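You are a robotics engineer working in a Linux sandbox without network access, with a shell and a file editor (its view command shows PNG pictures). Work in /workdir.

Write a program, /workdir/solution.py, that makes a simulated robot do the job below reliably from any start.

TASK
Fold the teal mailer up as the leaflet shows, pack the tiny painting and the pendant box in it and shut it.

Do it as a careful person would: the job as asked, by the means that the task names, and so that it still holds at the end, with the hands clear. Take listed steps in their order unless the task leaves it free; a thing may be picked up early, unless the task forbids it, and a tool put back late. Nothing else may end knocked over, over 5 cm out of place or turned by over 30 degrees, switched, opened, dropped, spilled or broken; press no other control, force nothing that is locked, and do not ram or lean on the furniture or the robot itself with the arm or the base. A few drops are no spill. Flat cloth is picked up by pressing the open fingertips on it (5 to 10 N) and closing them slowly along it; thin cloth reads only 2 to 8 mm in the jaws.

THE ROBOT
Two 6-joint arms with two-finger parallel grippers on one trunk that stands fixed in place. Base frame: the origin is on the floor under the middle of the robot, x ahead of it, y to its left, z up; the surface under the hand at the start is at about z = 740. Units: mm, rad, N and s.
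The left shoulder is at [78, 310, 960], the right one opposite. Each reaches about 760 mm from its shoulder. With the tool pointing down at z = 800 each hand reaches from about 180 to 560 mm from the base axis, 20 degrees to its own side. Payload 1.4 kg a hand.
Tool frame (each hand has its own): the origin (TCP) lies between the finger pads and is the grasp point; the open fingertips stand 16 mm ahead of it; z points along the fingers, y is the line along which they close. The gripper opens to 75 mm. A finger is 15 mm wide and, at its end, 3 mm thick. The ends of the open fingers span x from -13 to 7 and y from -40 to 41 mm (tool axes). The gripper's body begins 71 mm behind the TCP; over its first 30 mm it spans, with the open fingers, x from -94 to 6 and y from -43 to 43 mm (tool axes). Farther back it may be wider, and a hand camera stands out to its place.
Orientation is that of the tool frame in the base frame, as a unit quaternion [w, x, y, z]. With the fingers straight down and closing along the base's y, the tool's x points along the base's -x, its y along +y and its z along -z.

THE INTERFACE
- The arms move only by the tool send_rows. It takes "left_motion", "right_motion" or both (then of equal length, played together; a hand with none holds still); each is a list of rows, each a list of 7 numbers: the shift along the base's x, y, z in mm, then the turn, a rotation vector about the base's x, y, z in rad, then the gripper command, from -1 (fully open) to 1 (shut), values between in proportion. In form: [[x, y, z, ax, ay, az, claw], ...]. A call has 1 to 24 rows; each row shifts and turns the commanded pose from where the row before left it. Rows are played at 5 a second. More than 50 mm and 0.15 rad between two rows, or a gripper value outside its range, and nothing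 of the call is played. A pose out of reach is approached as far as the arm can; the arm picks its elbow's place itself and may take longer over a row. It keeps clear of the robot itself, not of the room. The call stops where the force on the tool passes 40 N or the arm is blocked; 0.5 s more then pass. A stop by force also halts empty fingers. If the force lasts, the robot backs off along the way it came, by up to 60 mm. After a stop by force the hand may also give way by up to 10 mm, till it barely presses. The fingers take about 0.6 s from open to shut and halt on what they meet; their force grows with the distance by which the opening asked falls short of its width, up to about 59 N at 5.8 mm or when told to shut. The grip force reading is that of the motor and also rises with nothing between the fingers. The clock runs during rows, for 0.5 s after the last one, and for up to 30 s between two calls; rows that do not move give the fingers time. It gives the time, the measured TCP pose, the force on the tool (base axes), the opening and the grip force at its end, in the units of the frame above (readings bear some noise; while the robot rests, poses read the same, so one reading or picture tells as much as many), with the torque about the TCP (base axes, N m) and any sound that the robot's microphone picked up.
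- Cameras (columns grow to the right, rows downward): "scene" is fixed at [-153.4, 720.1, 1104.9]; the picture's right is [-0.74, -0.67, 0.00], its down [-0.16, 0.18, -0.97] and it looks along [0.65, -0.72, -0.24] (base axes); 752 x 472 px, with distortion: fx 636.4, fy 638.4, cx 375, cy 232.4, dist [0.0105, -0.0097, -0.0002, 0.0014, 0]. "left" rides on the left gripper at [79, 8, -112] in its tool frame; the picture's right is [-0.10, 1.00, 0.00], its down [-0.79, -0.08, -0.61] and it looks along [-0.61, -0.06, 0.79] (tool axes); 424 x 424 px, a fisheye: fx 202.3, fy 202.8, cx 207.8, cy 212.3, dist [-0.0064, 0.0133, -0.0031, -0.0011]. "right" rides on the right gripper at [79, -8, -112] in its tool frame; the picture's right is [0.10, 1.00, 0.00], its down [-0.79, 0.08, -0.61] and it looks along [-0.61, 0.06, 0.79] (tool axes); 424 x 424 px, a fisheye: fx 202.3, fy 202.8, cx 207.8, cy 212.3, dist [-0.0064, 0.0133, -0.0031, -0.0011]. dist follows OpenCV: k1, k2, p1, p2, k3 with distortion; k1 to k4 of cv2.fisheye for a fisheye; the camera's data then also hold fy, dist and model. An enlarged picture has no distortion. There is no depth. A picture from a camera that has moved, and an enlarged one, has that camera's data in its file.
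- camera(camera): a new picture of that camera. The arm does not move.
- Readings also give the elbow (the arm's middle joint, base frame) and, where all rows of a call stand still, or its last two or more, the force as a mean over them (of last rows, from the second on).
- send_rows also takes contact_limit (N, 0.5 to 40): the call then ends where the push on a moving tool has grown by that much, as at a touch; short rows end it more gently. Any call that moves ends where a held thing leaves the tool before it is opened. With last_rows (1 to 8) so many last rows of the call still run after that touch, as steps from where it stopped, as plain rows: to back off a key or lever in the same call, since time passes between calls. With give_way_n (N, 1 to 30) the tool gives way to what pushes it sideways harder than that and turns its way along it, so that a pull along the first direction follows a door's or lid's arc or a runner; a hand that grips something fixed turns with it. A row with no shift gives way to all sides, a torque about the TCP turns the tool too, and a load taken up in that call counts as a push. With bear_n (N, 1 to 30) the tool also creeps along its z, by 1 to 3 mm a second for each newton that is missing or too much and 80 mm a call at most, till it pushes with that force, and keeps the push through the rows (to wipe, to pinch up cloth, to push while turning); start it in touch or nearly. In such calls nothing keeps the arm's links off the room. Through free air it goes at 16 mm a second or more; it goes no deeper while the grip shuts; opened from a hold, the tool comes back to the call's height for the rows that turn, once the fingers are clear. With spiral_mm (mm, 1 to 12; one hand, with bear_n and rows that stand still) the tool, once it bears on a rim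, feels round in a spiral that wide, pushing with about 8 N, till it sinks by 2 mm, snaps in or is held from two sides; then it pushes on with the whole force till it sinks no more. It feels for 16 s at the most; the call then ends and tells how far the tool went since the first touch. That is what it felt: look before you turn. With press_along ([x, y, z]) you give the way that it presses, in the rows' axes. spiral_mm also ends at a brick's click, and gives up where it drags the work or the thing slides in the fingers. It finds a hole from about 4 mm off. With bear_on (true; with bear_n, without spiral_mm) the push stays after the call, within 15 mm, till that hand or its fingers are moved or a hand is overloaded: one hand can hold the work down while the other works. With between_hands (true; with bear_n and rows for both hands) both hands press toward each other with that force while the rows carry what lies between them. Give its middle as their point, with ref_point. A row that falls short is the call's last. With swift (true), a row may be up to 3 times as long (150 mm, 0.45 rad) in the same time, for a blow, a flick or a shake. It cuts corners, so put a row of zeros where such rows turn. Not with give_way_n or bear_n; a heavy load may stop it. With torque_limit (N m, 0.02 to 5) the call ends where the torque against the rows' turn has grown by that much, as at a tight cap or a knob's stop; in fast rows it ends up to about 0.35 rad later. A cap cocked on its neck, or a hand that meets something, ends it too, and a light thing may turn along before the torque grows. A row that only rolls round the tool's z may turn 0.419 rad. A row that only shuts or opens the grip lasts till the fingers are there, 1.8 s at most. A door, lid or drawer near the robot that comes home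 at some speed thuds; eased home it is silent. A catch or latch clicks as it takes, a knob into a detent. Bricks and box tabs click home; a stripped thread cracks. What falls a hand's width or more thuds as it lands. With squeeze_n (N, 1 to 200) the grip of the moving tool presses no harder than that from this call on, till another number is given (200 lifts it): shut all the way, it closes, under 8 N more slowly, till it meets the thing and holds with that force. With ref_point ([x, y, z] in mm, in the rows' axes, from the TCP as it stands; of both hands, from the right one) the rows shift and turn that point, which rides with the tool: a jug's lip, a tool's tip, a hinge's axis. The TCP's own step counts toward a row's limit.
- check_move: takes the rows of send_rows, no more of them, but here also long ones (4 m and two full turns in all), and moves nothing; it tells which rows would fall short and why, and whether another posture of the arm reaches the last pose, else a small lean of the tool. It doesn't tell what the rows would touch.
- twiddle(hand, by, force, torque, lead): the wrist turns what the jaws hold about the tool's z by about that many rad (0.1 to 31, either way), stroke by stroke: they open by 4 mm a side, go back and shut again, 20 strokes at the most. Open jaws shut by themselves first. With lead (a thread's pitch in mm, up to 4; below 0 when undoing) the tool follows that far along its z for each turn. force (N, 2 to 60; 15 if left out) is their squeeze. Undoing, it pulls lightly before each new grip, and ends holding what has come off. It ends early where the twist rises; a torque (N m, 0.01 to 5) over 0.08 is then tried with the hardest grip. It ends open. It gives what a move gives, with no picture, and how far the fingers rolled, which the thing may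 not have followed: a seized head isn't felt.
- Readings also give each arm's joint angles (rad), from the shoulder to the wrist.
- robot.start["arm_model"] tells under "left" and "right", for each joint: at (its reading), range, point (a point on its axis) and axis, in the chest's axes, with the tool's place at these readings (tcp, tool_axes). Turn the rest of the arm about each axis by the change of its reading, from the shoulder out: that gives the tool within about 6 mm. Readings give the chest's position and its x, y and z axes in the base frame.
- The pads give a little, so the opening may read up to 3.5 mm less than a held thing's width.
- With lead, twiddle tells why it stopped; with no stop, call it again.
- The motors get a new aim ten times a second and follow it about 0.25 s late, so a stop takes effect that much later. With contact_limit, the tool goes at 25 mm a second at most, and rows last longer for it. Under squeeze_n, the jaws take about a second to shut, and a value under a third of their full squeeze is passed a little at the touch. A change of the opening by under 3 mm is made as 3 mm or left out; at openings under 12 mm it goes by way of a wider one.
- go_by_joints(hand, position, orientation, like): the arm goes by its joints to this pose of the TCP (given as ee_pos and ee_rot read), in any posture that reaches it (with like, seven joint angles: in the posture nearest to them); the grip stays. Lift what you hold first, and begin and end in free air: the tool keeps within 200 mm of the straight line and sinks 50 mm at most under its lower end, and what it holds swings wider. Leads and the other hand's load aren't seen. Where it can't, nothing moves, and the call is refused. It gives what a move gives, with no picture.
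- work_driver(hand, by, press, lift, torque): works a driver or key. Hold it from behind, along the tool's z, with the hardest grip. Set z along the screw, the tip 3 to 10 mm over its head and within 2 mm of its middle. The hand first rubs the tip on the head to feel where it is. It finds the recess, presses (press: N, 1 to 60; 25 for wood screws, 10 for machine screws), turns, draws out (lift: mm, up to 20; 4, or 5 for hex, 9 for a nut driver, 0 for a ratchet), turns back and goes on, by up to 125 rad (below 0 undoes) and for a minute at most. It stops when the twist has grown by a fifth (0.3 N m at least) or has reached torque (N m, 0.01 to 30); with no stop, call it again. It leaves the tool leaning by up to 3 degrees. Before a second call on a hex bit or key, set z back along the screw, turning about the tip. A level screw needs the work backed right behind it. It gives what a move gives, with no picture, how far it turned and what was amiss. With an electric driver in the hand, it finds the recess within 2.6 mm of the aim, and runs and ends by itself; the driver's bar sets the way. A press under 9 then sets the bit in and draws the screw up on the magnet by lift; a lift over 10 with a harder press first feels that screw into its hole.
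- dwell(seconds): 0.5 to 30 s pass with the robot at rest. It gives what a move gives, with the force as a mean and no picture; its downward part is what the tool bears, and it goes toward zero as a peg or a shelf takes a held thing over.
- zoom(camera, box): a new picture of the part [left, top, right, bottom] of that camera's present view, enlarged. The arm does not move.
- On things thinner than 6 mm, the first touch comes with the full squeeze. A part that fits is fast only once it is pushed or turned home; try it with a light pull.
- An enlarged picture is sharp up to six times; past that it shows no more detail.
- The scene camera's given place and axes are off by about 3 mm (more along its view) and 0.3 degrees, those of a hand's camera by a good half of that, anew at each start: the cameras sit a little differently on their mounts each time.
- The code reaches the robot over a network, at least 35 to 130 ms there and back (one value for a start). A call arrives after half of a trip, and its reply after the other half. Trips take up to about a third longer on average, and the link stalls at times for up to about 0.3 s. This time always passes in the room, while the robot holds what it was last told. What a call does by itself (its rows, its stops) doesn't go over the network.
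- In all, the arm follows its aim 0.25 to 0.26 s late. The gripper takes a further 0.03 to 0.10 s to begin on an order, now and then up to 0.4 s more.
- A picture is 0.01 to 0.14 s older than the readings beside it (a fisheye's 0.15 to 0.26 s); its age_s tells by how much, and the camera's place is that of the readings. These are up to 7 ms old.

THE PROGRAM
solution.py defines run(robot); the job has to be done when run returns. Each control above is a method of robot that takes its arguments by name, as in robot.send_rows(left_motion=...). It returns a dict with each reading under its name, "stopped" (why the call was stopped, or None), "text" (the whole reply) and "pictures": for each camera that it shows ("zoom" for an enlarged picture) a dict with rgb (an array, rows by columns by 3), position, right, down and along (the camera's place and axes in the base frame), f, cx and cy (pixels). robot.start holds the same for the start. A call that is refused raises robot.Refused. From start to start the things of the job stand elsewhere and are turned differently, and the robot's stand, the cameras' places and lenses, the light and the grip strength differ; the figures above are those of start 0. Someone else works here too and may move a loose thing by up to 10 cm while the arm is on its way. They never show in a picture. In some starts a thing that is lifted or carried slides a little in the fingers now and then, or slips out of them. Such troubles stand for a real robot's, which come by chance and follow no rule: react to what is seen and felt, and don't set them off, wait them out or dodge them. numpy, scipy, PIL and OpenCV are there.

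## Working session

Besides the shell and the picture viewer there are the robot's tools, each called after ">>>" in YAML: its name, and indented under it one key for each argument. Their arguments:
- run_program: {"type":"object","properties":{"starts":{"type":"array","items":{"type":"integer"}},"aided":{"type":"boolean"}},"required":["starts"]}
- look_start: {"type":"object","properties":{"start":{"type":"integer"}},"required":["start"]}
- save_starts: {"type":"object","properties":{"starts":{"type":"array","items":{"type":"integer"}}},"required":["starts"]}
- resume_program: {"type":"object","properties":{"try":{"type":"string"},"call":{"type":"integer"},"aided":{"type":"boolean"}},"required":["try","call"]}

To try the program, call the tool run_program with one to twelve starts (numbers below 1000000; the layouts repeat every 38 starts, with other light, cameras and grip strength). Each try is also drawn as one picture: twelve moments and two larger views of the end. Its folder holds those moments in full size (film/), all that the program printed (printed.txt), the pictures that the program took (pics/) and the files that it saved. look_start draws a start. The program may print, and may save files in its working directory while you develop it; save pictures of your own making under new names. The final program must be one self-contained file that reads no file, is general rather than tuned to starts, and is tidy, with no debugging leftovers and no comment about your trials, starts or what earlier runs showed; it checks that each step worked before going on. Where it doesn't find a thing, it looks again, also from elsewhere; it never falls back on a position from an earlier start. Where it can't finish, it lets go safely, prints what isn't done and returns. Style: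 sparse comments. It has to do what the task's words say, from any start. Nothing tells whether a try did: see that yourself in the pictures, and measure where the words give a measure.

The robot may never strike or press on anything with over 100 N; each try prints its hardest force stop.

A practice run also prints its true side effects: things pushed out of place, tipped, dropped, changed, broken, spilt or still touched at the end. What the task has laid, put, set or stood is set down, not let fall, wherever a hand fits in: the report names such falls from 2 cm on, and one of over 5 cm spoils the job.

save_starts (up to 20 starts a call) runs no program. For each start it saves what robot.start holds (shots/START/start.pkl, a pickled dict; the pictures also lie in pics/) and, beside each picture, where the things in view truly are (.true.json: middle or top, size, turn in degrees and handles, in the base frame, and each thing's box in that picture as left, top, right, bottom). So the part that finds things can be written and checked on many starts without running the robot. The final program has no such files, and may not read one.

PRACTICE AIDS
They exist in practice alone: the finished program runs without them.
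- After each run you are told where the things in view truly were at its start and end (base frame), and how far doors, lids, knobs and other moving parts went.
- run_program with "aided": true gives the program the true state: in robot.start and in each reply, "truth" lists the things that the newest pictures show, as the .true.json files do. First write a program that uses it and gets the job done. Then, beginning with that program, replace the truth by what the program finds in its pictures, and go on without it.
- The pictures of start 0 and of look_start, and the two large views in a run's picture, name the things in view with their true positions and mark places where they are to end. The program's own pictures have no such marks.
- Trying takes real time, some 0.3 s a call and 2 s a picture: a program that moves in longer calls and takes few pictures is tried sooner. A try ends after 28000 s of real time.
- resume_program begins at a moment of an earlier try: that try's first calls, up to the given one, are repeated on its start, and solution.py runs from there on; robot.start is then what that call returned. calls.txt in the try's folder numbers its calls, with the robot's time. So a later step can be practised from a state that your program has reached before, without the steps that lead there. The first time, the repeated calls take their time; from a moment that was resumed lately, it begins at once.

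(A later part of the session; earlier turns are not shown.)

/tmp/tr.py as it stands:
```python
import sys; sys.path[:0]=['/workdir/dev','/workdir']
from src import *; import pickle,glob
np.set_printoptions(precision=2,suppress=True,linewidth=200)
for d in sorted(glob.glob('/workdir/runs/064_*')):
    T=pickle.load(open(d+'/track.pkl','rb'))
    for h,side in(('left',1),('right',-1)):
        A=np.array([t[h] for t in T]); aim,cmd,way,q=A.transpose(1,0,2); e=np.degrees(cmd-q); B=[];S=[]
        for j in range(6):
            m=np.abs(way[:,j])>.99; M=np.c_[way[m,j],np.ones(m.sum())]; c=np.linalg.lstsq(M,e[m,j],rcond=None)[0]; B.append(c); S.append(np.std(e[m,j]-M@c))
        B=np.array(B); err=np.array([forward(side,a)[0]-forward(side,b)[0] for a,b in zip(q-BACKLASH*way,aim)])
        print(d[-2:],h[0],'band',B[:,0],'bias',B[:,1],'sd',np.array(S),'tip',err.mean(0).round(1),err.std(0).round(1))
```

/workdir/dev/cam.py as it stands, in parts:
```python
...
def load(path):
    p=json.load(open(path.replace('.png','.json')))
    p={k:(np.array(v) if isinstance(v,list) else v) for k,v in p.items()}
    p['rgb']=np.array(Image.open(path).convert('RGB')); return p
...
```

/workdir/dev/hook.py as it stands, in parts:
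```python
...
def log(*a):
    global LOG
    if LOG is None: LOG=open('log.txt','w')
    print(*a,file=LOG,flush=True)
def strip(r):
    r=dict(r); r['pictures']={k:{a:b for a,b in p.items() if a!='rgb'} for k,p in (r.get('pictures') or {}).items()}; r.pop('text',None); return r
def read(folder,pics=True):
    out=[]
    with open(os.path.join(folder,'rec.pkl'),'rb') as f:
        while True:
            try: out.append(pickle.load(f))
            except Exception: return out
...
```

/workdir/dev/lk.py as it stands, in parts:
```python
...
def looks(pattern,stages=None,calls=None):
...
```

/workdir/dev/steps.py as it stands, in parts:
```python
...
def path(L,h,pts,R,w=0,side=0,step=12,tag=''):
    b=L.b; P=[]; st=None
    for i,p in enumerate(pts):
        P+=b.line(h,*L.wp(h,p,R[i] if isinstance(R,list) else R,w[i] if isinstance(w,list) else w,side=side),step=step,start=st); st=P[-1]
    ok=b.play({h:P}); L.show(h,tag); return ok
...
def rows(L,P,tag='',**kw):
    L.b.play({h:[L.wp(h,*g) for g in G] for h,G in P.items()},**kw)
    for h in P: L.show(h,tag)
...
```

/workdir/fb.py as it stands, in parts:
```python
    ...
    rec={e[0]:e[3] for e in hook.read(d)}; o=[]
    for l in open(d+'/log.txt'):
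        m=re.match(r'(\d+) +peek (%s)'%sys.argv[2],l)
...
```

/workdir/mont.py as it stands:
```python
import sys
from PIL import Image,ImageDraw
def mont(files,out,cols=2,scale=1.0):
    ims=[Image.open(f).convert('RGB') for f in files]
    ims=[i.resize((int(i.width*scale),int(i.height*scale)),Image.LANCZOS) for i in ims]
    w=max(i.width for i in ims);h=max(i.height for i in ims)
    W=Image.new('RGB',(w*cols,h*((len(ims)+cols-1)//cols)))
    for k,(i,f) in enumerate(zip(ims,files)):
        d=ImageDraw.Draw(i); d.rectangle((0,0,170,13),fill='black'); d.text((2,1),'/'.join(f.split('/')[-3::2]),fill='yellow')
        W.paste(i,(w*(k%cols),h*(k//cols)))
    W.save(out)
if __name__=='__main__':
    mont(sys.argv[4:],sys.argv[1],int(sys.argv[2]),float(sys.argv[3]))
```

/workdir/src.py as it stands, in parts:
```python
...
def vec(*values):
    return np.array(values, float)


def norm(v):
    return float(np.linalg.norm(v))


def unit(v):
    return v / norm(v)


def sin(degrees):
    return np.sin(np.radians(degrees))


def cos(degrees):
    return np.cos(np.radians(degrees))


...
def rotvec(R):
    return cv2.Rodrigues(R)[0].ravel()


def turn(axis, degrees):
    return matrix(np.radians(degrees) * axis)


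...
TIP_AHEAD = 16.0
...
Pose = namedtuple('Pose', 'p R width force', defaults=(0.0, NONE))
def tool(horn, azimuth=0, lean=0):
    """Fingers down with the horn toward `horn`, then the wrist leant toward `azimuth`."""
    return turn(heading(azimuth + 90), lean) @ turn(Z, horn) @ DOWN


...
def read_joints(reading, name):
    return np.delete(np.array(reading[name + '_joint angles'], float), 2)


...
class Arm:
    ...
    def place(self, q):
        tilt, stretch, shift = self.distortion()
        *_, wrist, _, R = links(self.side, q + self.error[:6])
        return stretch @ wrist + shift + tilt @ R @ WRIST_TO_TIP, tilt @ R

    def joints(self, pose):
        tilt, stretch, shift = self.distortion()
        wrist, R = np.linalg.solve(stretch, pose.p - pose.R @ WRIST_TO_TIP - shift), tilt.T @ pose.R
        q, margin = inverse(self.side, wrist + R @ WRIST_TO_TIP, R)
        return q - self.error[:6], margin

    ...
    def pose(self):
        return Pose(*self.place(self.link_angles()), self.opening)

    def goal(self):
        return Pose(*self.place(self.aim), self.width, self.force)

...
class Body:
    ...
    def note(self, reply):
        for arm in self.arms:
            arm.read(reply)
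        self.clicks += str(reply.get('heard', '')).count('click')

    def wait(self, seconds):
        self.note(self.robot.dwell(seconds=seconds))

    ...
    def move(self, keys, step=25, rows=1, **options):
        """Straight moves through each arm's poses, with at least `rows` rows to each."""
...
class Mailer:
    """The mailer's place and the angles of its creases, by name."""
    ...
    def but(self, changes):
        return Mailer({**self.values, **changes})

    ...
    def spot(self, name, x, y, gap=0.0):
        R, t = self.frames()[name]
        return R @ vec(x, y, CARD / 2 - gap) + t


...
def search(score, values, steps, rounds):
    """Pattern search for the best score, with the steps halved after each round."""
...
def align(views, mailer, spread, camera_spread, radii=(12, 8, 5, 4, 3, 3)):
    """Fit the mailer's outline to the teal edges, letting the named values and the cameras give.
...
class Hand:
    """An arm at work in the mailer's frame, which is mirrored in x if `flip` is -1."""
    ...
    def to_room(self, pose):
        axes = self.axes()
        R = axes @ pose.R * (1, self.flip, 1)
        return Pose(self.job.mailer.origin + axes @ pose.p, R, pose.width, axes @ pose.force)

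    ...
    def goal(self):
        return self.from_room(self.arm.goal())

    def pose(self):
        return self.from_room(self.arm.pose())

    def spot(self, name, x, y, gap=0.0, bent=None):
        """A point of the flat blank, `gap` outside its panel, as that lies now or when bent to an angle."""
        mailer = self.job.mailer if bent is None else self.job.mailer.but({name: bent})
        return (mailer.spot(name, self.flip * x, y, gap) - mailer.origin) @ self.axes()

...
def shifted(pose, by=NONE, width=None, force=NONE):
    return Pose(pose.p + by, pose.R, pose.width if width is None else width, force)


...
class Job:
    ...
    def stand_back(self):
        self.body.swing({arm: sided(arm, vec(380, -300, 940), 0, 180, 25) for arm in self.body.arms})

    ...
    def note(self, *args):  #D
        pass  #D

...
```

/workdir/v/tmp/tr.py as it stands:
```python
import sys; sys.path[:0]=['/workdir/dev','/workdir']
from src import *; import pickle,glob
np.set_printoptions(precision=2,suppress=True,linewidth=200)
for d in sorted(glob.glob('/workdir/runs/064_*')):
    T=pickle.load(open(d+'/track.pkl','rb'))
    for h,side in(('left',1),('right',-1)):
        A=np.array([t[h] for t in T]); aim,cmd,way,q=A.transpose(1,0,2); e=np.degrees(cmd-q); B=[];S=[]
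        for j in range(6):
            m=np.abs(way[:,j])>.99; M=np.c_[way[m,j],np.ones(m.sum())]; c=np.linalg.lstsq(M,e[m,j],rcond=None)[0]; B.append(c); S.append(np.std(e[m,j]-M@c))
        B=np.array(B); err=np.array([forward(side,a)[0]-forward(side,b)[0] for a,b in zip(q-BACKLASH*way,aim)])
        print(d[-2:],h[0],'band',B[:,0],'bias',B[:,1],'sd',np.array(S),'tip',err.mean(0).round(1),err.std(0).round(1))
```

```bash
cd /workdir && cat > sm.py <<'E'
"""sm.py RUNPREFIX 'tag|tag' keys : for each run, one line with the running true values at the matching peeks/looks (tag may be stage:tag)"""
import sys,glob,re
tags=sys.argv[2]; keys=sys.argv[3].split(',')
for d in sorted(sum((glob.glob('runs/%s*'%p) for p in sys.argv[1].split(',')),[])):
    st={}; out=[]; stage=''
    for l in open(d+'/log.txt'):
        if ' == ' in l: stage=l.split()[2]; continue
        if l.startswith(('TROUBLE','CRASH','GAVE')):
            if re.search(tags,stage+':trouble'): out.append('!'+l[8:30].strip())
            continue
        m=re.match(r'(\d+)\s+(peek|look) (.*)',l)
        if not m: continue
        body=m[3].split('|')[0]
        for k,v in re.findall(r'([a-z]+[+-]?)=(-?\d+)',body): st[k]=v
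        t=re.search(r' t(\d+)',body); st['tilt']=t[1] if t else '?'
        dd=re.search(r'd?\[([^\]]*)\]',body); st['d']=dd[1].replace(', ',' ') if dd else '?'
        h=re.findall(r'[LR]\[[^\]]*\] e\[[^\]]*\] w\d+',re.sub(r'\[ +','[',re.sub(' +',' ',l))); st['main'],st['other']=(h+['',''])[:2]
        e=re.search(r'\| err (.*)',l); st['err']=e[1].strip() if e else ''
        tag='look' if m[2]=='look' else re.split(r' d\[| [LR]\[',body)[0]
        if re.search(tags,stage+':'+tag): out.append('%s(%s)'%(m[1],'/'.join(st.get(k,'0') for k in keys)))
    print(d[5:].replace('start',''),' '.join(out))
E
python3 sm.py 075 'flicked' lid; python3 sm.py 075 'fold_front:(rocked|look)' d,tilt,back; python3 sm.py 075 'ears:ear' d,back,be+,be-,fe+,fe-;  python3 sm.py 075 'pulled|wiped|clasped' back,front; python3 sm.py 075 'shut_lid:(bent|entered|lowered)' d,lid,tuck; grep -h "TEXT\|TROUBLE" runs/075_start5[1-4]/log.txt | grep -v click
```

```text
075_50 123(37)
075_51 122(35)
075_52 106(33)
075_53 142(34)
075_54 133(36)
075_55 123(33)
075_50 151(-1 20 0/6/69) 161(397 -55 -3/0/78) 175(393 -51 -3/0/78) 187(389 -44 -8/0/72) 194(4 11 1/21/69) 204(388 -38 -8/5/69) 218(382 -34 -8/0/69)
075_51 150(1 8 1/10/70) 160(404 -56 -2/3/81) 174(399 -51 -2/0/79)
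075_52 134(1 -12 -1/9/69) 144(393 62 -178/2/78) 158(390 60 -178/0/78)
075_53 170(3 -12 -0/13/69) 180(396 64 -179/5/76) 194(392 62 -179/0/76)
075_54 161(2 -15 -0/8/69) 171(402 57 -178/2/79) 185(399 52 -179/0/79)
075_55 151(-1 -15 0/8/69) 161(407 48 178/3/80) 175(405 46 178/0/80)
075_50 232(-1 3 2/62/-2/-2/0/0) 242(0 1 1/62/-2/-2/139/0) 252(0 2 1/42/-2/-2/83/0) 285(-1 2 1/22/-2/-2/83/0) 295(-1 1 0/14/-2/-0/83/0) 329(-2 1 0/12/-0/-0/83/0) 339(-2 1 0/12/-0/-0/83/0)
075_51 189(-6 -1 -0/75/138/-1/0/0) 199(-3 -1 0/75/83/-1/140/0) 224(-2 -2 1/75/83/133/83/0) 234(-1 -1 -0/75/83/79/83/138)
075_52 173(-1 2 1/74/-1/133/0/0) 183(-0 1 -0/74/-1/80/0/141) 208(-1 -1 -1/74/135/80/0/84) 218(-0 0 0/74/80/80/140/84)
075_53 209(-5 1 1/71/-1/144/-2/-2) 219(1 -2 0/71/-1/87/-2/139) 244(-1 -3 -1/73/137/87/-2/83) 254(1 -1 0/73/82/87/142/83)
075_54 200(-7 3 1/72/-2/146/0/0) 210(1 -1 -1/72/-2/88/0/138) 235(-1 1 -0/76/130/88/0/83) 245(1 0 -0/74/79/88/141/83)
075_55 190(-12 5 1/72/-1/151/0/0) 225(-1 2 0/72/-1/91/0/137) 251(3 4 1/72/-1/91/0/82) 261(2 1 -0/72/-1/91/147/82) 271(1 2 0/75/118/91/88/82)
075_50 
075_51 248(87/87) 258(89/87) 265(90/87)
075_52 232(86/88) 243(87/88) 251(89/88) 258(89/88)
075_53 268(83/88) 285(92/88) 292(92/88)
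075_54 259(85/87) 270(87/87) 280(89/87) 287(89/87)
075_55 285(85/88) 320(88/88)
075_50 
075_51 514(4 -2 -3/44/96) 524(7 -5 -6/53/113) 532(-1 -0 -0/70/110) 540(-3 -0 0/83/96)
075_52 508(-1 -1 -0/45/103) 518(1 -1 3/49/114) 526(-1 -3 1/68/111) 534(-2 -2 0/84/95)
075_53 553(-1 -1 0/46/101) 564(4 -1 3/51/113) 572(1 -3 0/66/109) 580(1 -3 0/80/98)
075_54 536(10 -1 5/49/92) 546(11 2 6/61/105) 554(20 1 1/75/100) 562(-5 -3 -1/89/91)
075_55 
293 TEXT stopped in row 1 (left hand): the held thing left the tool; the commanded pose is now the measured one
561 TEXT stopped in row 1 (right hand): the held thing left the tool; the commanded pose is now the measured one
```

```bash
cd /workdir && cat pic.py tr.py; python3 tr.py 075_start55 247 252; python3 tr.py 075_start50 228 233; python3 pic.py 075_start55 2 0.8 247 251 257 271
```

```text
"""pic.py RUNDIR cols scale call... -> /tmp/m.png, and the true angles known at those calls"""
import sys,glob; sys.path[:0]=['/workdir/dev']
import hook,drive,subprocess
d=glob.glob('runs/'+sys.argv[1]+'*')[0]; rec=hook.read(d); F=hook.files(d,rec); R={e[0]:e[3] for e in rec}; N=[int(a) for a in sys.argv[4:]]
for n in N: print(n,' '.join('%s=%.0f'%(drive.short(drive.NAMES[t['name'][12:]]),t['now']) for t in R[n].get('truth') or [] if 'now' in t))
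subprocess.run(['python3','mont.py','/tmp/m.png',sys.argv[2],sys.argv[3]]+[F[n] for n in N])
"""tr.py RUNDIR from to : hand poses in the mailer's frame, call by call"""
import sys,glob,pickle; sys.path[:0]=['/workdir/dev','/workdir']
import hook,drive,src as S,numpy as np
np.set_printoptions(precision=1,suppress=True)
d=glob.glob('runs/'+sys.argv[1]+'*')[0]; a,b=int(sys.argv[2]),int(sys.argv[3]); rec=hook.read(d)
st=sorted((int(f.split('_')[-1][:-4]),f) for f in glob.glob(d+'/state_*.pkl')); f=([x for x in st if x[0]<=a] or st[:1])[-1][1]
job,D,*_=pickle.load(open(f,'rb'))
for e in rec:
    n,r=e[0],e[3]
    for t in r.get('truth') or []:
        if t['name']=='teal mailer': job.mailer=job.mailer.but({'x':t['centre'][0]+D['off'][0],'y':t['centre'][1]+D['off'][1],'yaw':t['yaw']})
    if a<=n<=b and e[1]=='send_rows':
        o=[]
        for h in(job.main,job.other):
            h.arm.read(r); h.arm.way=np.zeros(6); p=h.pose(); o.append('%s%s w%.0f F%s'%(h.arm.name[0].upper(),p.p,p.width,np.rint(np.array(r[h.arm.name+'_wrist_force'])@h.axes()).astype(int)))
        print(n,*o,r.get('heard',''))
248 R[164.8  75.5  69. ] w0 F[ 0 -3  1] L[ 43.7 -55.7  30.8] w2 F[ 1 -2  4] 
249 R[132.6  66.4  14.6] w0 F[ 2 -3  0] L[ 41.9 -57.2  30.7] w2 F[3 0 8] 
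250 R[67.1 23.8 24. ] w0 F[ 0 -1  2] L[ 41.7 -56.9  31. ] w2 F[ 1 -1  6] 
229 L[ 40.4 -54.   27.3] w2 F[-1 -1  3] R[-154.5   84.7   69.9] w0 F[ 2 -4  1] 
230 L[ 39.3 -55.3  27.1] w2 F[ 2 -1  6] R[-125.6   89.3   34.8] w0 F[-5  1  6] 
231 L[ 38.9 -55.   27.2] w2 F[ 2 -1  4] R[-63.3  30.9  27.2] w0 F[-1 -1  2] 
247 fe-=82 front=88 o-=0 be-=91 t-=0 back=72 i-=-0 fe+=-1 w-=0 lid=12 i+=0 t+=-0
251 fe-=82 o+=0 front=89 be+=0 fe+=-1 t+=-0 back=72 o-=0 be-=91 w+=0 i+=0 t-=0
257 fe-=82 front=90 i+=0 t+=-0 o-=0 be-=91 be+=0 o+=0 w+=0 t-=-0 fe+=-1 back=72
271 be+=118 fe-=82 fe+=88 front=90 o+=0 t+=-0 back=75 o-=0 w+=0 be-=91 i+=0 t-=-0
```

View /tmp/m.png

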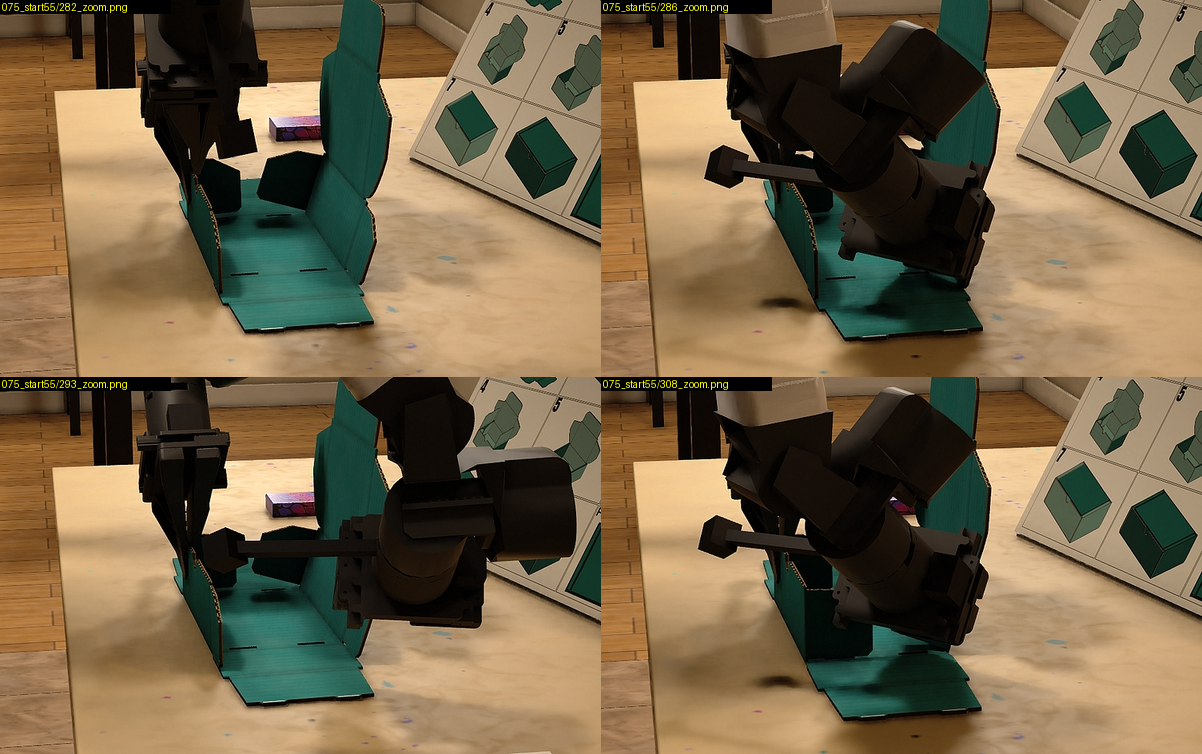

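```bash
cd /workdir && python3 - <<'E'
import sys; sys.path[:0]=['.']
from src import *
np.set_printoptions(precision=1,suppress=True)
for back in 72,80,88:
    m=Mailer({'back':back,'lid':12})
    print('back',back,'ear corners',[m.spot(('back ear',1),x,y)-m.origin for x,y in((134.7,60.5),(134.7,95.2),(110,109.3))])
    for a in (-30,-14,2,18,50,90,130,146):
        mm=m.but({('back ear',1):a}); print('  ',a,mm.spot(('back ear',1),120,np.interp(a,[70,146],(81,70)),7)-m.origin)
E
python3 tr.py 075_start55 267 271;python3 tr.py 075_start51 186 189; python3 tr.py 075_start53 206 209
```

```text
back 72 ear corners [array([134.7,  56. ,   7.7]), array([134.7,  66.7,  40.7]), array([110. ,  71.1,  54.1])]
   -30 [111.8  84.8  19.9]
   -14 [117.3  76.9  22.5]
   2 [120.2  67.8  25.4]
   18 [120.5  58.4  28.5]
   50 [112.9  41.1  34.1]
   90 [92.  28.2 35.2]
   130 [67.9 29.9 28.6]
   146 [59.9 34.8 24.6]
back 80 ear corners [array([134.7,  55.1,   7.9]), array([134.7,  61.2,  42.1]), array([110. ,  63.6,  56. ])]
   -30 [111.8  81.9  24. ]
   -14 [117.3  73.7  25.4]
   2 [120.2  64.4  27.1]
   18 [120.5  54.6  28.8]
   50 [112.9  36.7  32. ]
   90 [92.  23.7 31.3]
   130 [67.9 26.3 25. ]
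   146 [59.9 31.8 21.7]
back 88 ear corners [array([134.7,  54.2,   8. ]), array([134.7,  55.4,  42.7]), array([110. ,  55.9,  56.8])]
   -30 [111.8  78.5  27.7]
   -14 [117.3  70.2  28. ]
   2 [120.2  60.7  28.3]
   18 [120.5  50.8  28.6]
   50 [112.9  32.6  29.3]
   90 [92.  19.9 26.8]
   130 [67.9 23.3 20.9]
   146 [59.9 29.2 18.4]
268 R[153.5  84.5  76.2] w0 F[ 0 -3  1] L[ 41.3 -56.   31.1] w2 F[ 0 -1  4] 
269 R[129.4  76.3  41.1] w0 F[7 2 6] L[ 41.3 -56.2  30.9] w2 F[2 0 8] 
270 R[65.  20.6 31.6] w0 F[ 1 -2  1] L[ 41.3 -56.2  30.9] w2 F[ 0 -2  7] 
186 L[ 41.5 -53.9  26.4] w2 F[ 1 -2  3] R[-153.1   79.    79.3] w0 F[ 1 -4  1] 
187 L[ 41.5 -52.9  26.4] w2 F[0 0 3] R[-109.9   75.    19.1] w0 F[ 1 -1  1] 
188 L[ 41.  -52.4  25.9] w2 F[ 1 -1  4] R[-58.5  32.4  16.9] w0 F[-2 -2  1] 
206 R[ 41.8 -54.7  25.8] w2 F[ 0 -1  2] L[-154.    80.7   76.2] w0 F[ 1 -5  0] 
207 R[ 41.8 -54.6  25.8] w2 F[ 0 -1  2] L[-109.5   77.8   20.2] w0 F[0 0 0] 
208 R[ 41.9 -53.8  25.1] w2 F[ 0 -1  4] L[-59.4  34.3  20.7] w0 F[-1 -2  2] 
```

```bash
cd /workdir && python3 - <<'E'
import sys,glob,pickle; sys.path[:0]=['/workdir/dev','/workdir']
import hook,drive,src as S,numpy as np
np.set_printoptions(precision=1,suppress=True,linewidth=200)
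for run,st,calls,arm,back in(('075_start55',238,(248,249,250,268,269,270),'right',72),('075_start50',219,(229,230,231),'right',69),('075_start51',175,(186,187,188),'right',79)):
    d='runs/'+run; rec={e[0]:e for e in hook.read(d)}
    job,D,*_=pickle.load(open(d+'/state_%d.pkl'%st,'rb')); A=getattr(job.body,arm)
    print(run,'err',np.degrees(A.error[:6]))
    for n in calls:
        r=rec[n][3]; q=S.read_joints(r,arm); rows=np.array(rec[n][2][arm+'_motion'])
        print(n,'q',np.degrees(q),'tip',A.place(q)[0],'rows',len(rows),rows[:,:3].sum(0),'t',r['time'], 'elbow',r[arm+'_elbow'])
    L=[l for l in pickle.load(open(d+'/looks.pkl','rb')) if l['n']<calls[0]][-1]; m=S.Mailer(L['est']); job.mailer=m; print({k:round(m[k],1) for k in('x','y','yaw','back','lid')})
    h=S.Hand(job,A,1); p=S.Pose(h.spot(('back ear',1),120,81,7,-30),S.tool(95,5,55))
    for P in S.shifted(p,S.vec(45,0,60)),p: q,mg=A.joints(h.to_room(P)); print('  want',P.p,h.to_room(P).p,np.degrees(q),mg)
E
```

```text
075_start55 err [-0.1  0.2  0.1 -3.2 -0.4  1.9]
248 q [ -0.5  79.6  30.9  87.4  36.3 -15.8] tip [ 492.4 -168.3  809. ] rows 17 [155.1  36.3 -65.7] t 373.6 elbow [340.0, -302.0, 1008.0]
249 q [ 3.5 80.5 41.9 70.9 35.2 -7.3] tip [ 486.  -131.1  754.6] rows 3 [-10.3  52.5 -59.4] t 374.8 elbow [340.1, -283.0, 1003.2]
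250 q [ 14.5  44.6 127.7 -36.4  57.9  66.6] tip [441.1 -67.1 764. ] rows 23 [-46.5  49.7   3. ] t 380.1 elbow [259.1, -249.1, 1147.9]
268 q [  1.2  77.9  31.9  82.5  35.4 -11.9] tip [ 503.8 -151.3  816.2] rows 5 [109.6  23.   13. ] t 425.9 elbow [337.8, -294.2, 1015.0]
269 q [ 3.7 76.  44.7 68.7 34.1 -6.5] tip [ 494.8 -126.5  781.1] rows 4 [ -8.1  42.4 -56.5] t 427.3 elbow [336.0, -282.0, 1023.9]
270 q [ 15.3  42.5 129.2 -36.4  58.9  66.8] tip [436.9 -64.1 771.6] rows 23 [-47.2  49.    3.4] t 432.6 elbow [251.1, -248.0, 1155.0]
{'x': np.float64(412.4), 'y': np.float64(-5.2), 'yaw': np.float64(271.0), 'back': np.float64(72.3), 'lid': np.float64(11.7)}
  want [156.8  84.7  80.1] [ 499.7 -160.6  820.1] [  0.1  73.4  40.   78.8  35.6 -12.2] 0.1355103240248735
  want [111.8  84.7  20.1] [ 498.9 -115.6  760.1] [ 5.1 76.2 48.1 60.8 35.1 -3.5] 0.23116610013215394
075_start50 err [ 0.3  0.4  0.5  4.2  1.9 -3.8]
229 q [ 0.  64.1 59.  60.4 33.9 -6. ] tip [ 497.8 -154.4  809.9] rows 8 [130.8 117.6 -57.4] t 358.4 elbow [317.9, -299.9, 1075.0]
230 q [ 3.4 66.1 64.2 45.4 32.   3.2] tip [ 504.1 -120.9  774.8] rows 3 [ -8.5  44.9 -60.4] t 359.6 elbow [321.0, -284.1, 1067.0]
231 q [ 16.6  40.5 134.4 -49.   60.3  73.5] tip [443.5 -59.6 767.2] rows 23 [-50.6  54.7  26.8] t 364.9 elbow [243.1, -244.9, 1161.1]
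{'x': np.float64(411.0), 'y': np.float64(-0.5), 'yaw': np.float64(270.4), 'back': np.float64(70.7), 'lid': np.float64(14.9)}
  want [156.8  85.1  79.2] [ 497.2 -156.8  819.2] [-0.5 63.4 58.9 61.9 33.1 -6. ] 0.382946289535643
  want [111.8  85.1  19.2] [ 496.9 -111.8  759.2] [ 4.7 67.9 64.3 44.4 32.5  3.3] 0.5032800224416747
075_start51 err [ 0.4  0.4  0.2 -0.5  1.9  2.2]
186 q [  0.2  63.8  58.5  66.   33.7 -10.8] tip [ 489.7 -153.1  819.3] rows 7 [ 88.1 135.3 -53.8] t 267.1 elbow [316.9, -299.0, 1076.0]
187 q [ 5.2 69.  63.  51.2 32.8 -3.3] tip [ 483.9 -110.   759.1] rows 3 [ -8.   42.8 -64.7] t 268.3 elbow [324.9, -275.9, 1055.0]
188 q [ 17.   42.7 133.8 -44.3  61.2  67.6] tip [434.3 -59.9 756.9] rows 23 [-53.5  52.1   0.9] t 273.6 elbow [250.2, -241.9, 1153.9]
{'x': np.float64(408.4), 'y': np.float64(-0.1), 'yaw': np.float64(-89.7), 'back': np.float64(78.2), 'lid': np.float64(16.3)}
  want [156.8  82.6  83.1] [ 491.9 -156.5  823.1] [ -0.3  63.9  57.6  67.   33.3 -11.4] 0.3757208380774397
  want [111.8  82.6  23.1] [ 491.6 -111.5  763.1] [ 4.9 68.3 63.2 49.6 32.8 -2.3] 0.47658717368300185
```

```bash
cd /workdir && python3 pic.py 075_start50 2 0.8 228 232 252 259; python3 - <<'E'
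import sys,glob,pickle,json; sys.path[:0]=['/workdir/dev','/workdir']
import hook,drive,src as S,numpy as np
for d in sorted(glob.glob('runs/075*')):
    st=sorted((int(f.split('_')[-1][:-4]),f) for f in glob.glob(d+'/state_*.pkl')); job,D,*_=pickle.load(open(st[0][1],'rb'))
    P=S.GRID[(job.table.room==0)&(S.GRID[...,0]<850)]
    print(d,'edge',job.table.edge,'leaflet x',P[:,0].min(),'y',P[:,1].min(),P[:,1].max(),[ (y,P[abs(P[:,1]-y)<25][:,0].min(initial=999)) for y in(-250,-200,-100,0,100,200,250)])
E
```

```text
228 front=88 fe-=-1 o-=-0 t-=-0 back=71 be-=-1 i-=-0 fe+=-1 lid=15 w-=0 i+=0 o+=1
232 front=89 be+=-1 o+=1 fe-=-1 fe+=-1 t+=0 back=62 o-=0 w+=-0 i+=0 t-=-0 lid=15
252 front=90 fe+=83 fe-=-1 o+=1 be+=-2 t+=0 back=42 o-=0 w+=-0 i+=0 t-=-0 lid=16
259 front=90 fe-=-1 i+=0 t+=0 o-=0 be+=-2 o+=1 t-=-0 w+=-0 fe+=83 back=42 be-=-1
runs/075_start50 edge 288.0 leaflet x 740.0 y -420.0 148.0 [(-250, np.float64(740.0)), (-200, np.float64(748.0)), (-100, np.float64(760.0)), (0, np.float64(772.0)), (100, np.float64(776.0)), (200, np.float64(999.0)), (250, np.float64(999.0))]
runs/075_start51 edge 200.0 leaflet x 656.0 y -364.0 280.0 [(-250, np.float64(656.0)), (-200, np.float64(656.0)), (-100, np.float64(668.0)), (0, np.float64(684.0)), (100, np.float64(696.0)), (200, np.float64(716.0)), (250, np.float64(784.0))]
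runs/075_start52 edge 244.0 leaflet x 720.0 y -340.0 256.0 [(-250, np.float64(720.0)), (-200, np.float64(720.0)), (-100, np.float64(728.0)), (0, np.float64(732.0)), (100, np.float64(740.0)), (200, np.float64(760.0)), (250, np.float64(816.0))]
runs/075_start53 edge 196.0 leaflet x 684.0 y -284.0 400.0 [(-250, np.float64(788.0)), (-200, np.float64(688.0)), (-100, np.float64(688.0)), (0, np.float64(688.0)), (100, np.float64(696.0)), (200, np.float64(700.0)), (250, np.float64(700.0))]
runs/075_start54 edge 292.0 leaflet x 784.0 y -340.0 176.0 [(-250, np.float64(784.0)), (-200, np.float64(784.0)), (-100, np.float64(788.0)), (0, np.float64(788.0)), (100, np.float64(792.0)), (200, np.float64(844.0)), (250, np.float64(999.0))]
runs/075_start55 edge 244.0 leaflet x 676.0 y -164.0 136.0 [(-250, np.float64(999.0)), (-200, np.float64(999.0)), (-100, np.float64(716.0)), (0, np.float64(692.0)), (100, np.float64(676.0)), (200, np.float64(999.0)), (250, np.float64(999.0))]
```

View /tmp/m.png

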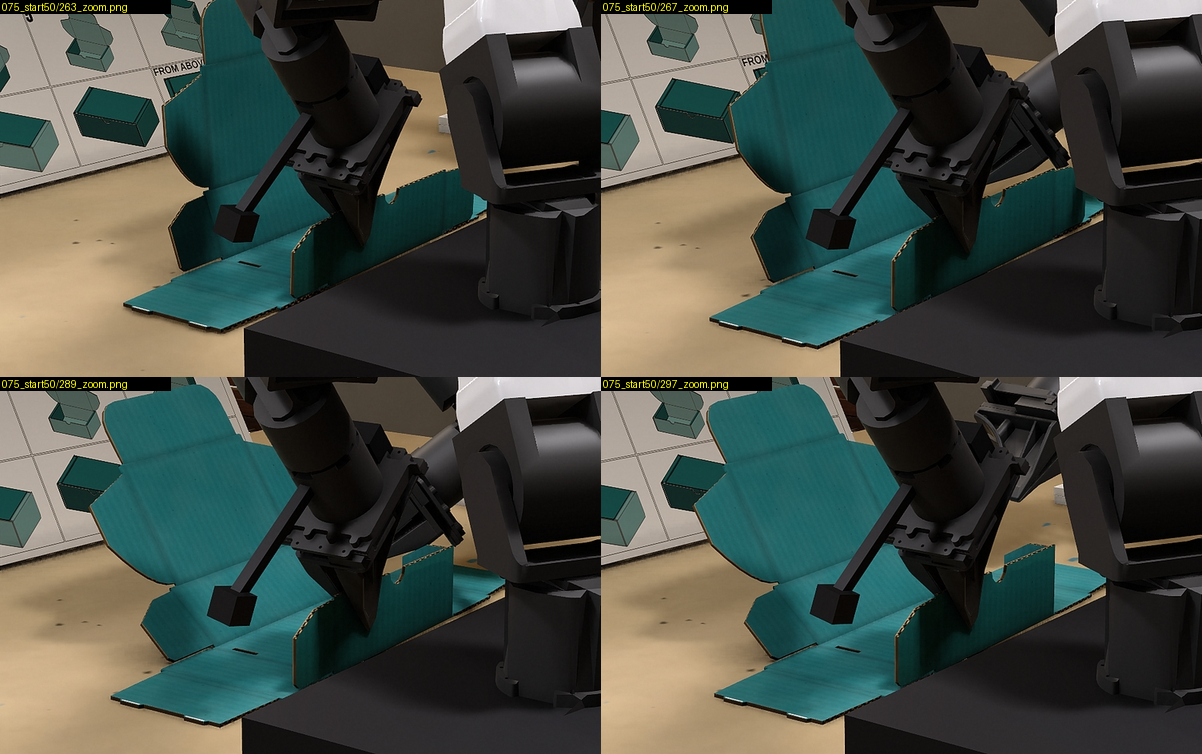

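```bash
cd /workdir && cat dev/lk.py; cat > cal.py <<'E'
"""tip error implied by the hand pictures, given the true mailer"""
import sys; sys.path[:0]=['/workdir/dev','/workdir']
import lk, src as S, numpy as np
np.set_printoptions(precision=1,suppress=True,linewidth=200)
for L in lk.looks(sys.argv[1],sys.argv[2].split(',') if len(sys.argv)>2 else None):
    if L['tilt']>1: continue
    m=S.Mailer(L['est']).but(L['truth']); o=[]
    for view,(side,q,tip) in zip(L['views'],L['arms']):
        _,(sh,),cov,n=S.align([view],m,{},(8,0.03),(10,7,5,4,3,3)); p=tip[0]
        J=np.hstack([np.eye(3),np.array([np.cross(e,p-view.origin) for e in np.eye(3)]).T]); sd=np.sqrt(np.diag(J@cov@J.T))
        o.append('%s tip%s err%s sd%.1f n%d'%('LR'[side<0],np.rint((p-m.origin)@m.axes).astype(int),(J@sh)@m.axes,sd.max(),n))
    print(L['n'],*o)
E
python3 cal.py 075_start50 fold_first_ears,fold_front
```

```text
"""offline looks: for views,entry in looks(pattern, stages)"""
import sys,glob,pickle,os; sys.path[:0]=['/workdir/dev','/workdir']
import hook,drive,src as S,numpy as np
np.set_printoptions(precision=1,suppress=True,linewidth=200)
def looks(pattern,stages=None,calls=None):
    for d in sorted(sum((glob.glob('/workdir/runs/'+a+'*') for a in pattern.split(',')),[])):
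        if not os.path.exists(d+'/looks.pkl'): continue
        rec=hook.read(d); F=hook.files(d,rec); R={e[0]:e[3] for e in rec}
        for l in pickle.load(open(d+'/looks.pkl','rb')):
            if stages and l['stage'] not in stages or calls and l['n'] not in calls: continue
            views=[]; target=S.vec(l['truth']['x'],l['truth']['y'],780)
            for k,cam in enumerate(l['cams']):
                n=l['n']-len(l['cams'])+1+k; pic=list(hook.with_rgb(d,n,R[n],F)['pictures'].values())[0]
                v=S.View(pic,*cam); v.weight=(2*v.pixel_size(target))**2; views.append(v)
            l['run']=os.path.basename(d); yield views,l
def overlay(views,mailer,path='/tmp/m.png',others=()):
    import cv2
    o=[]
    for v in views:
        im=np.ascontiguousarray(np.clip(v.rgb*1.3,0,255).astype(np.uint8)[...,::-1])
        for m,c in [(mailer,(0,0,255))]+[(m,(0,255,255)) for m in others]:
            pts,cuts=S.faces(v,m.frames(),S.ROUGH_RIMS)
            for p in np.split(v.project(pts),cuts): cv2.polylines(im,[np.rint(np.clip(p,-2000,2000)*8).astype(np.int32)],True,c,1,cv2.LINE_AA,3)
        o.append(cv2.resize(im,None,fx=424/im.shape[0],fy=424/im.shape[0]))
    im=np.hstack(o)
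    if path: cv2.imwrite(path,im)
    return imTraceback (most recent call last):
  File "/workdir/cal.py", line 6, in <module>
    if L['tilt']>1: continue
       ~^^^^^^^^
TypeError: tuple indices must be integers or slices, not str
```

```bash
cd /workdir && sed -i 's/^for L in lk.looks/for views,L in lk.looks/; s/zip(L\[.views.\],/zip(views,/' cal.py && python3 cal.py 075_start50 fold_first_ears,fold_front
```

```text
161 L tip[-168   -2  129] err[-0.9 -3.8 -0.9] sd1.4 n211 R tip[  34 -114    4] err[-2.5 -3.9  0.4] sd1.3 n199
175 L tip[  2   4 112] err[-1.1 -2.8 -1. ] sd0.5 n196 R tip[   7 -235  122] err[ 1.4 -0.6 -0.2] sd1.8 n308
187 L tip[-60 340 192] err[-2.4 -2.7 -1.2] sd4.8 n203 R tip[  26 -253  202] err[ 2.1  0.3 -3.3] sd3.1 n217
218 L tip[  3   2 110] err[-0.1 -2.7 -1.2] sd0.5 n210 R tip[   5 -236  123] err[-1.7 -4.8 -2.8] sd2.5 n339
228 L tip[-39 -55  28] err[ 0.1 -0.5  1.7] sd1.8 n121 R tip[267 -59 124] err[1.3 5.6 0.2] sd1.6 n354
238 L tip[-38 -55  27] err[-1.2  0.2  2.3] sd2.0 n172 R tip[178  37  66] err[0.3 1.3 3.4] sd0.8 n240
248 L tip[-37 -55  28] err[-0.9  0.6  1.7] sd2.1 n133 R tip[175 -29  52] err[ 0.6 -1.6  2. ] sd1.3 n264
258 L tip[-37 -55  28] err[ 0.4  0.1 -0.6] sd1.9 n165 R tip[178  43  68] err[-1.3 -1.1 -0.5] sd0.7 n323
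272 L tip[-295  -19  199] err[ 2.  -1.6  1.3] sd2.8 n315 R tip[303 -42 203] err[-0.2  3.2  2.3] sd2.9 n382
281 L tip[-35 -54  32] err[ 2.1 -1.4  1.2] sd1.8 n164 R tip[303 -37 202] err[-0.4  1.1  2.1] sd2.9 n329
291 L tip[-35 -53  32] err[ 1.6 -2.   1. ] sd2.1 n132 R tip[180  56  71] err[-1.5 -0.9 -0.7] sd0.7 n292
301 L tip[-34 -54  32] err[ 1.2 -1.3  0.9] sd2.2 n127 R tip[177  69  64] err[-0.9 -1.6 -0.2] sd0.6 n282
325 L tip[-35 -54  27] err[ 2.  -1.7  0.9] sd2.2 n119 R tip[304 -37 202] err[0.5 1.2 2.9] sd3.0 n348
335 L tip[-34 -54  27] err[ 0.3 -0.9  1.2] sd2.5 n118 R tip[176  75  64] err[-0.8 -2.3 -0.7] sd0.6 n277
345 L tip[-33 -54  27] err[-0.4 -0.4  0.7] sd2.6 n117 R tip[177  77  62] err[-0.5 -2.5 -1.2] sd0.6 n284
```

```bash
cd /workdir && cp solution.py /tmp/sol_dev.py && cat > solution.py <<'E'
import sys; sys.path[:0]=['/workdir/dev','/workdir']
import src as S, numpy as np
from src import *
from hook import log
def run(robot):
    job=Job(robot); body=job.body; job.stand_back(); L,R=body.arms
    def show(t):
        log(t,*['%s %s %s'%(a.name,a.pose().p-a.goal().p,np.degrees(rotvec(a.pose().R@a.goal().R.T))) for a in body.arms])
    show('start')
    def anchor(a):
        p,Rm=a.sent; v=rotvec(Rm); quat=[np.cos(norm(v)/2),*(np.sin(norm(v)/2)*unit(v))]
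        r=robot.go_by_joints(hand=a.name,position=(p-TIP_AHEAD*Rm[:,2]).tolist(),orientation=[float(x) for x in quat],like=np.insert(a.q,2,0).tolist())
        body.note(r); log(r['time'],r['stopped'],[l for l in r['text'].splitlines() if not l.startswith(('left_','right_','chest','time'))])
    anchor(L); show('anchored L')
    body.move({R:[shifted(R.goal(),force=-6*X)]},rows=4); show('R offset')
    L.sent=L.sent[0]+vec(8,0,0),turn(Y,3)@L.sent[1]
    body.move({L:[shifted(L.goal(),20*Z)]},rows=4); show('L drifted')
    anchor(L); show('anchored L')
    body.move({L:[shifted(L.goal(),-20*Z)],R:[shifted(R.goal())]},rows=4); show('moved')
    body.move({L:[shifted(L.goal(),20*Y)],R:[shifted(R.goal(),20*Y)]},rows=4); show('moved')
    for k in range(3):
        body.move({L:[Pose(vec(480,150,820),tool(0,95,55))]}); show('fast')
        body.wait(0.5); show('  +0.5')
        body.move({L:[Pose(vec(480,110,765),tool(0,95,55))]},rows=3*(k+1)); show('down')
        body.wait(0.5); show('  +0.5')
        job.stand_back(); show('back')
E
```

```text
(no output)
```

>>> run_program:
  starts: [50]

```text
start 50: the program ran to its end; ended at 40 s after 22 calls; force stops 0; side effects: none; picture: runs/076_start50/film.png
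truly, at the start (base frame, mm): teal mailer middle [459.0, -115.0, 741.0], turned -79.0 degrees; tiny painting middle [585.0, 183.0, 748.0], turned 168.0 degrees; teal mailer inside top [463.0, -114.0, 743.0], turned -79.0 degrees; pendant box middle [661.0, -369.0, 749.0], turned -34.0 degrees; teal mailer right inner wall middle [492.0, -295.0, 741.0], turned to 0.0 degrees (shut 90.0, open 0.0); teal mailer right front ear middle [398.0, -237.0, 741.0], turned to -0.0 degrees (shut 90.0, open 0.0); teal mailer right wall top middle [487.0, -263.0, 741.0], turned to 0.0 degrees (shut 90.0, open 0.0); teal mailer right outer wall middle [481.0, -231.0, 741.0], turned to -0.0 degrees (shut 90.0, open 0.0)
truly, at the end (base frame, mm): teal mailer middle [459.0, -115.0, 741.0], turned -79.0 degrees; tiny painting middle [585.0, 183.0, 748.0], turned 168.0 degrees; teal mailer inside top [463.0, -114.0, 743.0], turned -79.0 degrees; pendant box middle [661.0, -369.0, 749.0], turned -34.0 degrees; teal mailer right front ear middle [398.0, -237.0, 741.0], turned to -0.0 degrees (shut 90.0, open 0.0); teal mailer right wall top middle [487.0, -263.0, 741.0], turned to 0.0 degrees (shut 90.0, open 0.0); teal mailer right inner wall middle [492.0, -295.0, 741.0], turned to 0.0 degrees (shut 90.0, open 0.0); teal mailer right outer wall middle [481.0, -231.0, 741.0], turned to -0.0 degrees (shut 90.0, open 0.0); teal mailer front wall middle [377.0, -130.0, 741.0], turned to 0.0 degrees (shut 90.0, open 0.0); teal mailer right back ear middle [560.0, -207.0, 741.0], turned to 0.0 degrees (shut 90.0, open 0.0); teal mailer left inner wall middle [425.0, 65.0, 741.0], turned to 0.0 degrees (shut 90.0, open 0.0); teal mailer back wall middle [541.0, -100.0, 741.0], turned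 to -0.0 degrees (shut 90.0, open 0.0); teal mailer left front ear middle [358.0, -23.0, 741.0], turned to -0.0 degrees (shut 90.0, open 0.0); teal mailer left wall top middle [431.0, 33.0, 741.0], turned to 0.0 degrees (shut 90.0, open 0.0); teal mailer right lid wing middle [640.0, -181.0, 741.0], turned to 0.0 degrees (shut 90.0, open 0.0); teal mailer left outer wall middle [437.0, 1.0, 741.0], turned to -0.0 degrees (shut 90.0, open 0.0)
truly, parts that move: teal mailer right inner wall turns from 90 (shut) to 0 (open) degrees: 0 at the start, 0 to 0 on the way, 0 at the end; teal mailer right front ear turns from 90 (shut) to 0 (open) degrees: -0 at the start, -0 to -0 on the way, -0 at the end; teal mailer right wall top turns from 90 (shut) to 0 (open) degrees: 0 at the start, 0 to 0 on the way, 0 at the end; teal mailer right outer wall turns from 90 (shut) to 0 (open) degrees: -0 at the start, -0 to -0 on the way, -0 at the end; teal mailer front wall turns from 90 (shut) to 0 (open) degrees: 0 at the start, 0 to 0 on the way, 0 at the end; teal mailer right back ear turns from 90 (shut) to 0 (open) degrees: 0 at the start, 0 to 0 on the way, 0 at the end; teal mailer left inner wall turns from 90 (shut) to 0 (open) degrees: 0 at the start, 0 to 0 on the way, 0 at the end; teal mailer back wall turns from 90 (shut) to 0 (open) degrees: -0 at the start, -0 to -0 on the way, -0 at the end
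```

```bash
cd /workdir && cat runs/076*/log.txt; cp /tmp/sol_dev.py solution.py
```

```text
start left [-0.9 -3.2 -0.4] [-0.4 -0.  -0.4] right [-2.8  4.2 -0.8] [0.5 0.8 1.5]
3.5 None []
anchored L left [-0.9 -3.2 -0.4] [-0.4 -0.  -0.4] right [0.3 4.2 0.1] [0.9 0.1 0.7]
R offset left [-0.9 -3.2 -0.4] [-0.4 -0.  -0.4] right [-33.6   4.1 -10.1] [0.7 7.5 0.6]
L drifted left [-6.8 -3.2  2.5] [-0.5 -3.6 -0.2] right [-36.   4. -11.] [0.7 8.  0.6]
7.4 None []
anchored L left [ 2.3 -3.4  8.7] [-0.6 -2.  -0.2] right [-36.   4. -11.] [0.7 8.  0.6]
moved left [-1.  -3.2 -0.4] [-0.5  0.3 -0.2] right [-5.5  5.1 -4.7] [1.  1.2 0.4]
moved left [ 0.2 -0.6 -1.1] [-0.   0.1  0.2] right [-1.1  1.9 -1.4] [ 0.3 -0.   0.2]
fast left [-4.1 -0.4 -7. ] [ 1.1  0.7 -0. ] right [-1.   1.4 -1.4] [ 0.2 -0.1 -0.1]
  +0.5 left [-3.9 -3.6 -3.2] [-0.1  0.7 -0.2] right [-0.5  1.4 -0.7] [ 0.2 -0.2 -0.1]
down left [-6.2 -0.4 -3.8] [ 0.3  1.1 -0.7] right [-0.5  1.4 -0.7] [ 0.2 -0.2 -0.1]
  +0.5 left [-2.2 -1.8 -3.6] [ 0.2  0.5 -0.2] right [-0.5  1.4 -0.7] [ 0.2 -0.2 -0.1]
back left [ 2.  -4.4  3.2] [-0.9 -0.7 -0.1] right [ 0.2  1.  -0.6] [ 0.   0.  -0.1]
fast left [-1.1  3.  -8.8] [1.1 0.6 0.3] right [ 0.2  0.7 -0.6] [ 0.   0.  -0.1]
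  +0.5 left [-1.1  1.  -5.3] [0.1 0.6 0.1] right [ 0.2  0.7 -0.6] [ 0.   0.  -0.1]
down left [-3.   1.5 -2.3] [ 0.3  0.6 -0.2] right [ 0.2  0.7 -0.6] [ 0.   0.  -0.1]
  +0.5 left [-0.8  1.2 -2.1] [0.2 0.2 0. ] right [-0.4  0.7 -1.3] [ 0.   0.1 -0.1]
back left [ 2.  -2.5  2.8] [-0.9 -0.6 -0.4] right [-0.4  0.7 -1.3] [ 0.   0.1 -0.1]
fast left [-1.   1.  -6.3] [0.8 0.4 0.1] right [-0.4  0.7 -0.7] [ 0.   0.  -0.1]
  +0.5 left [-1.2 -0.2 -4.4] [ 0.1  0.6 -0. ] right [-0.4  0.7 -0.7] [ 0.   0.  -0.1]
down left [-2.   0.9 -2.7] [ 0.   0.5 -0.2] right [-0.3  0.  -0.6] [ 0.   0.  -0.2]
  +0.5 left [-1.2 -0.2 -2.6] [-0.   0.2 -0.2] right [-0.3  0.  -0.6] [ 0.   0.  -0.2]
back left [ 0.2 -0.6  1. ] [-1.  -0.6 -0.2] right [-0.9 -0.  -1.3] [ 0.   0.1 -0.2]
```

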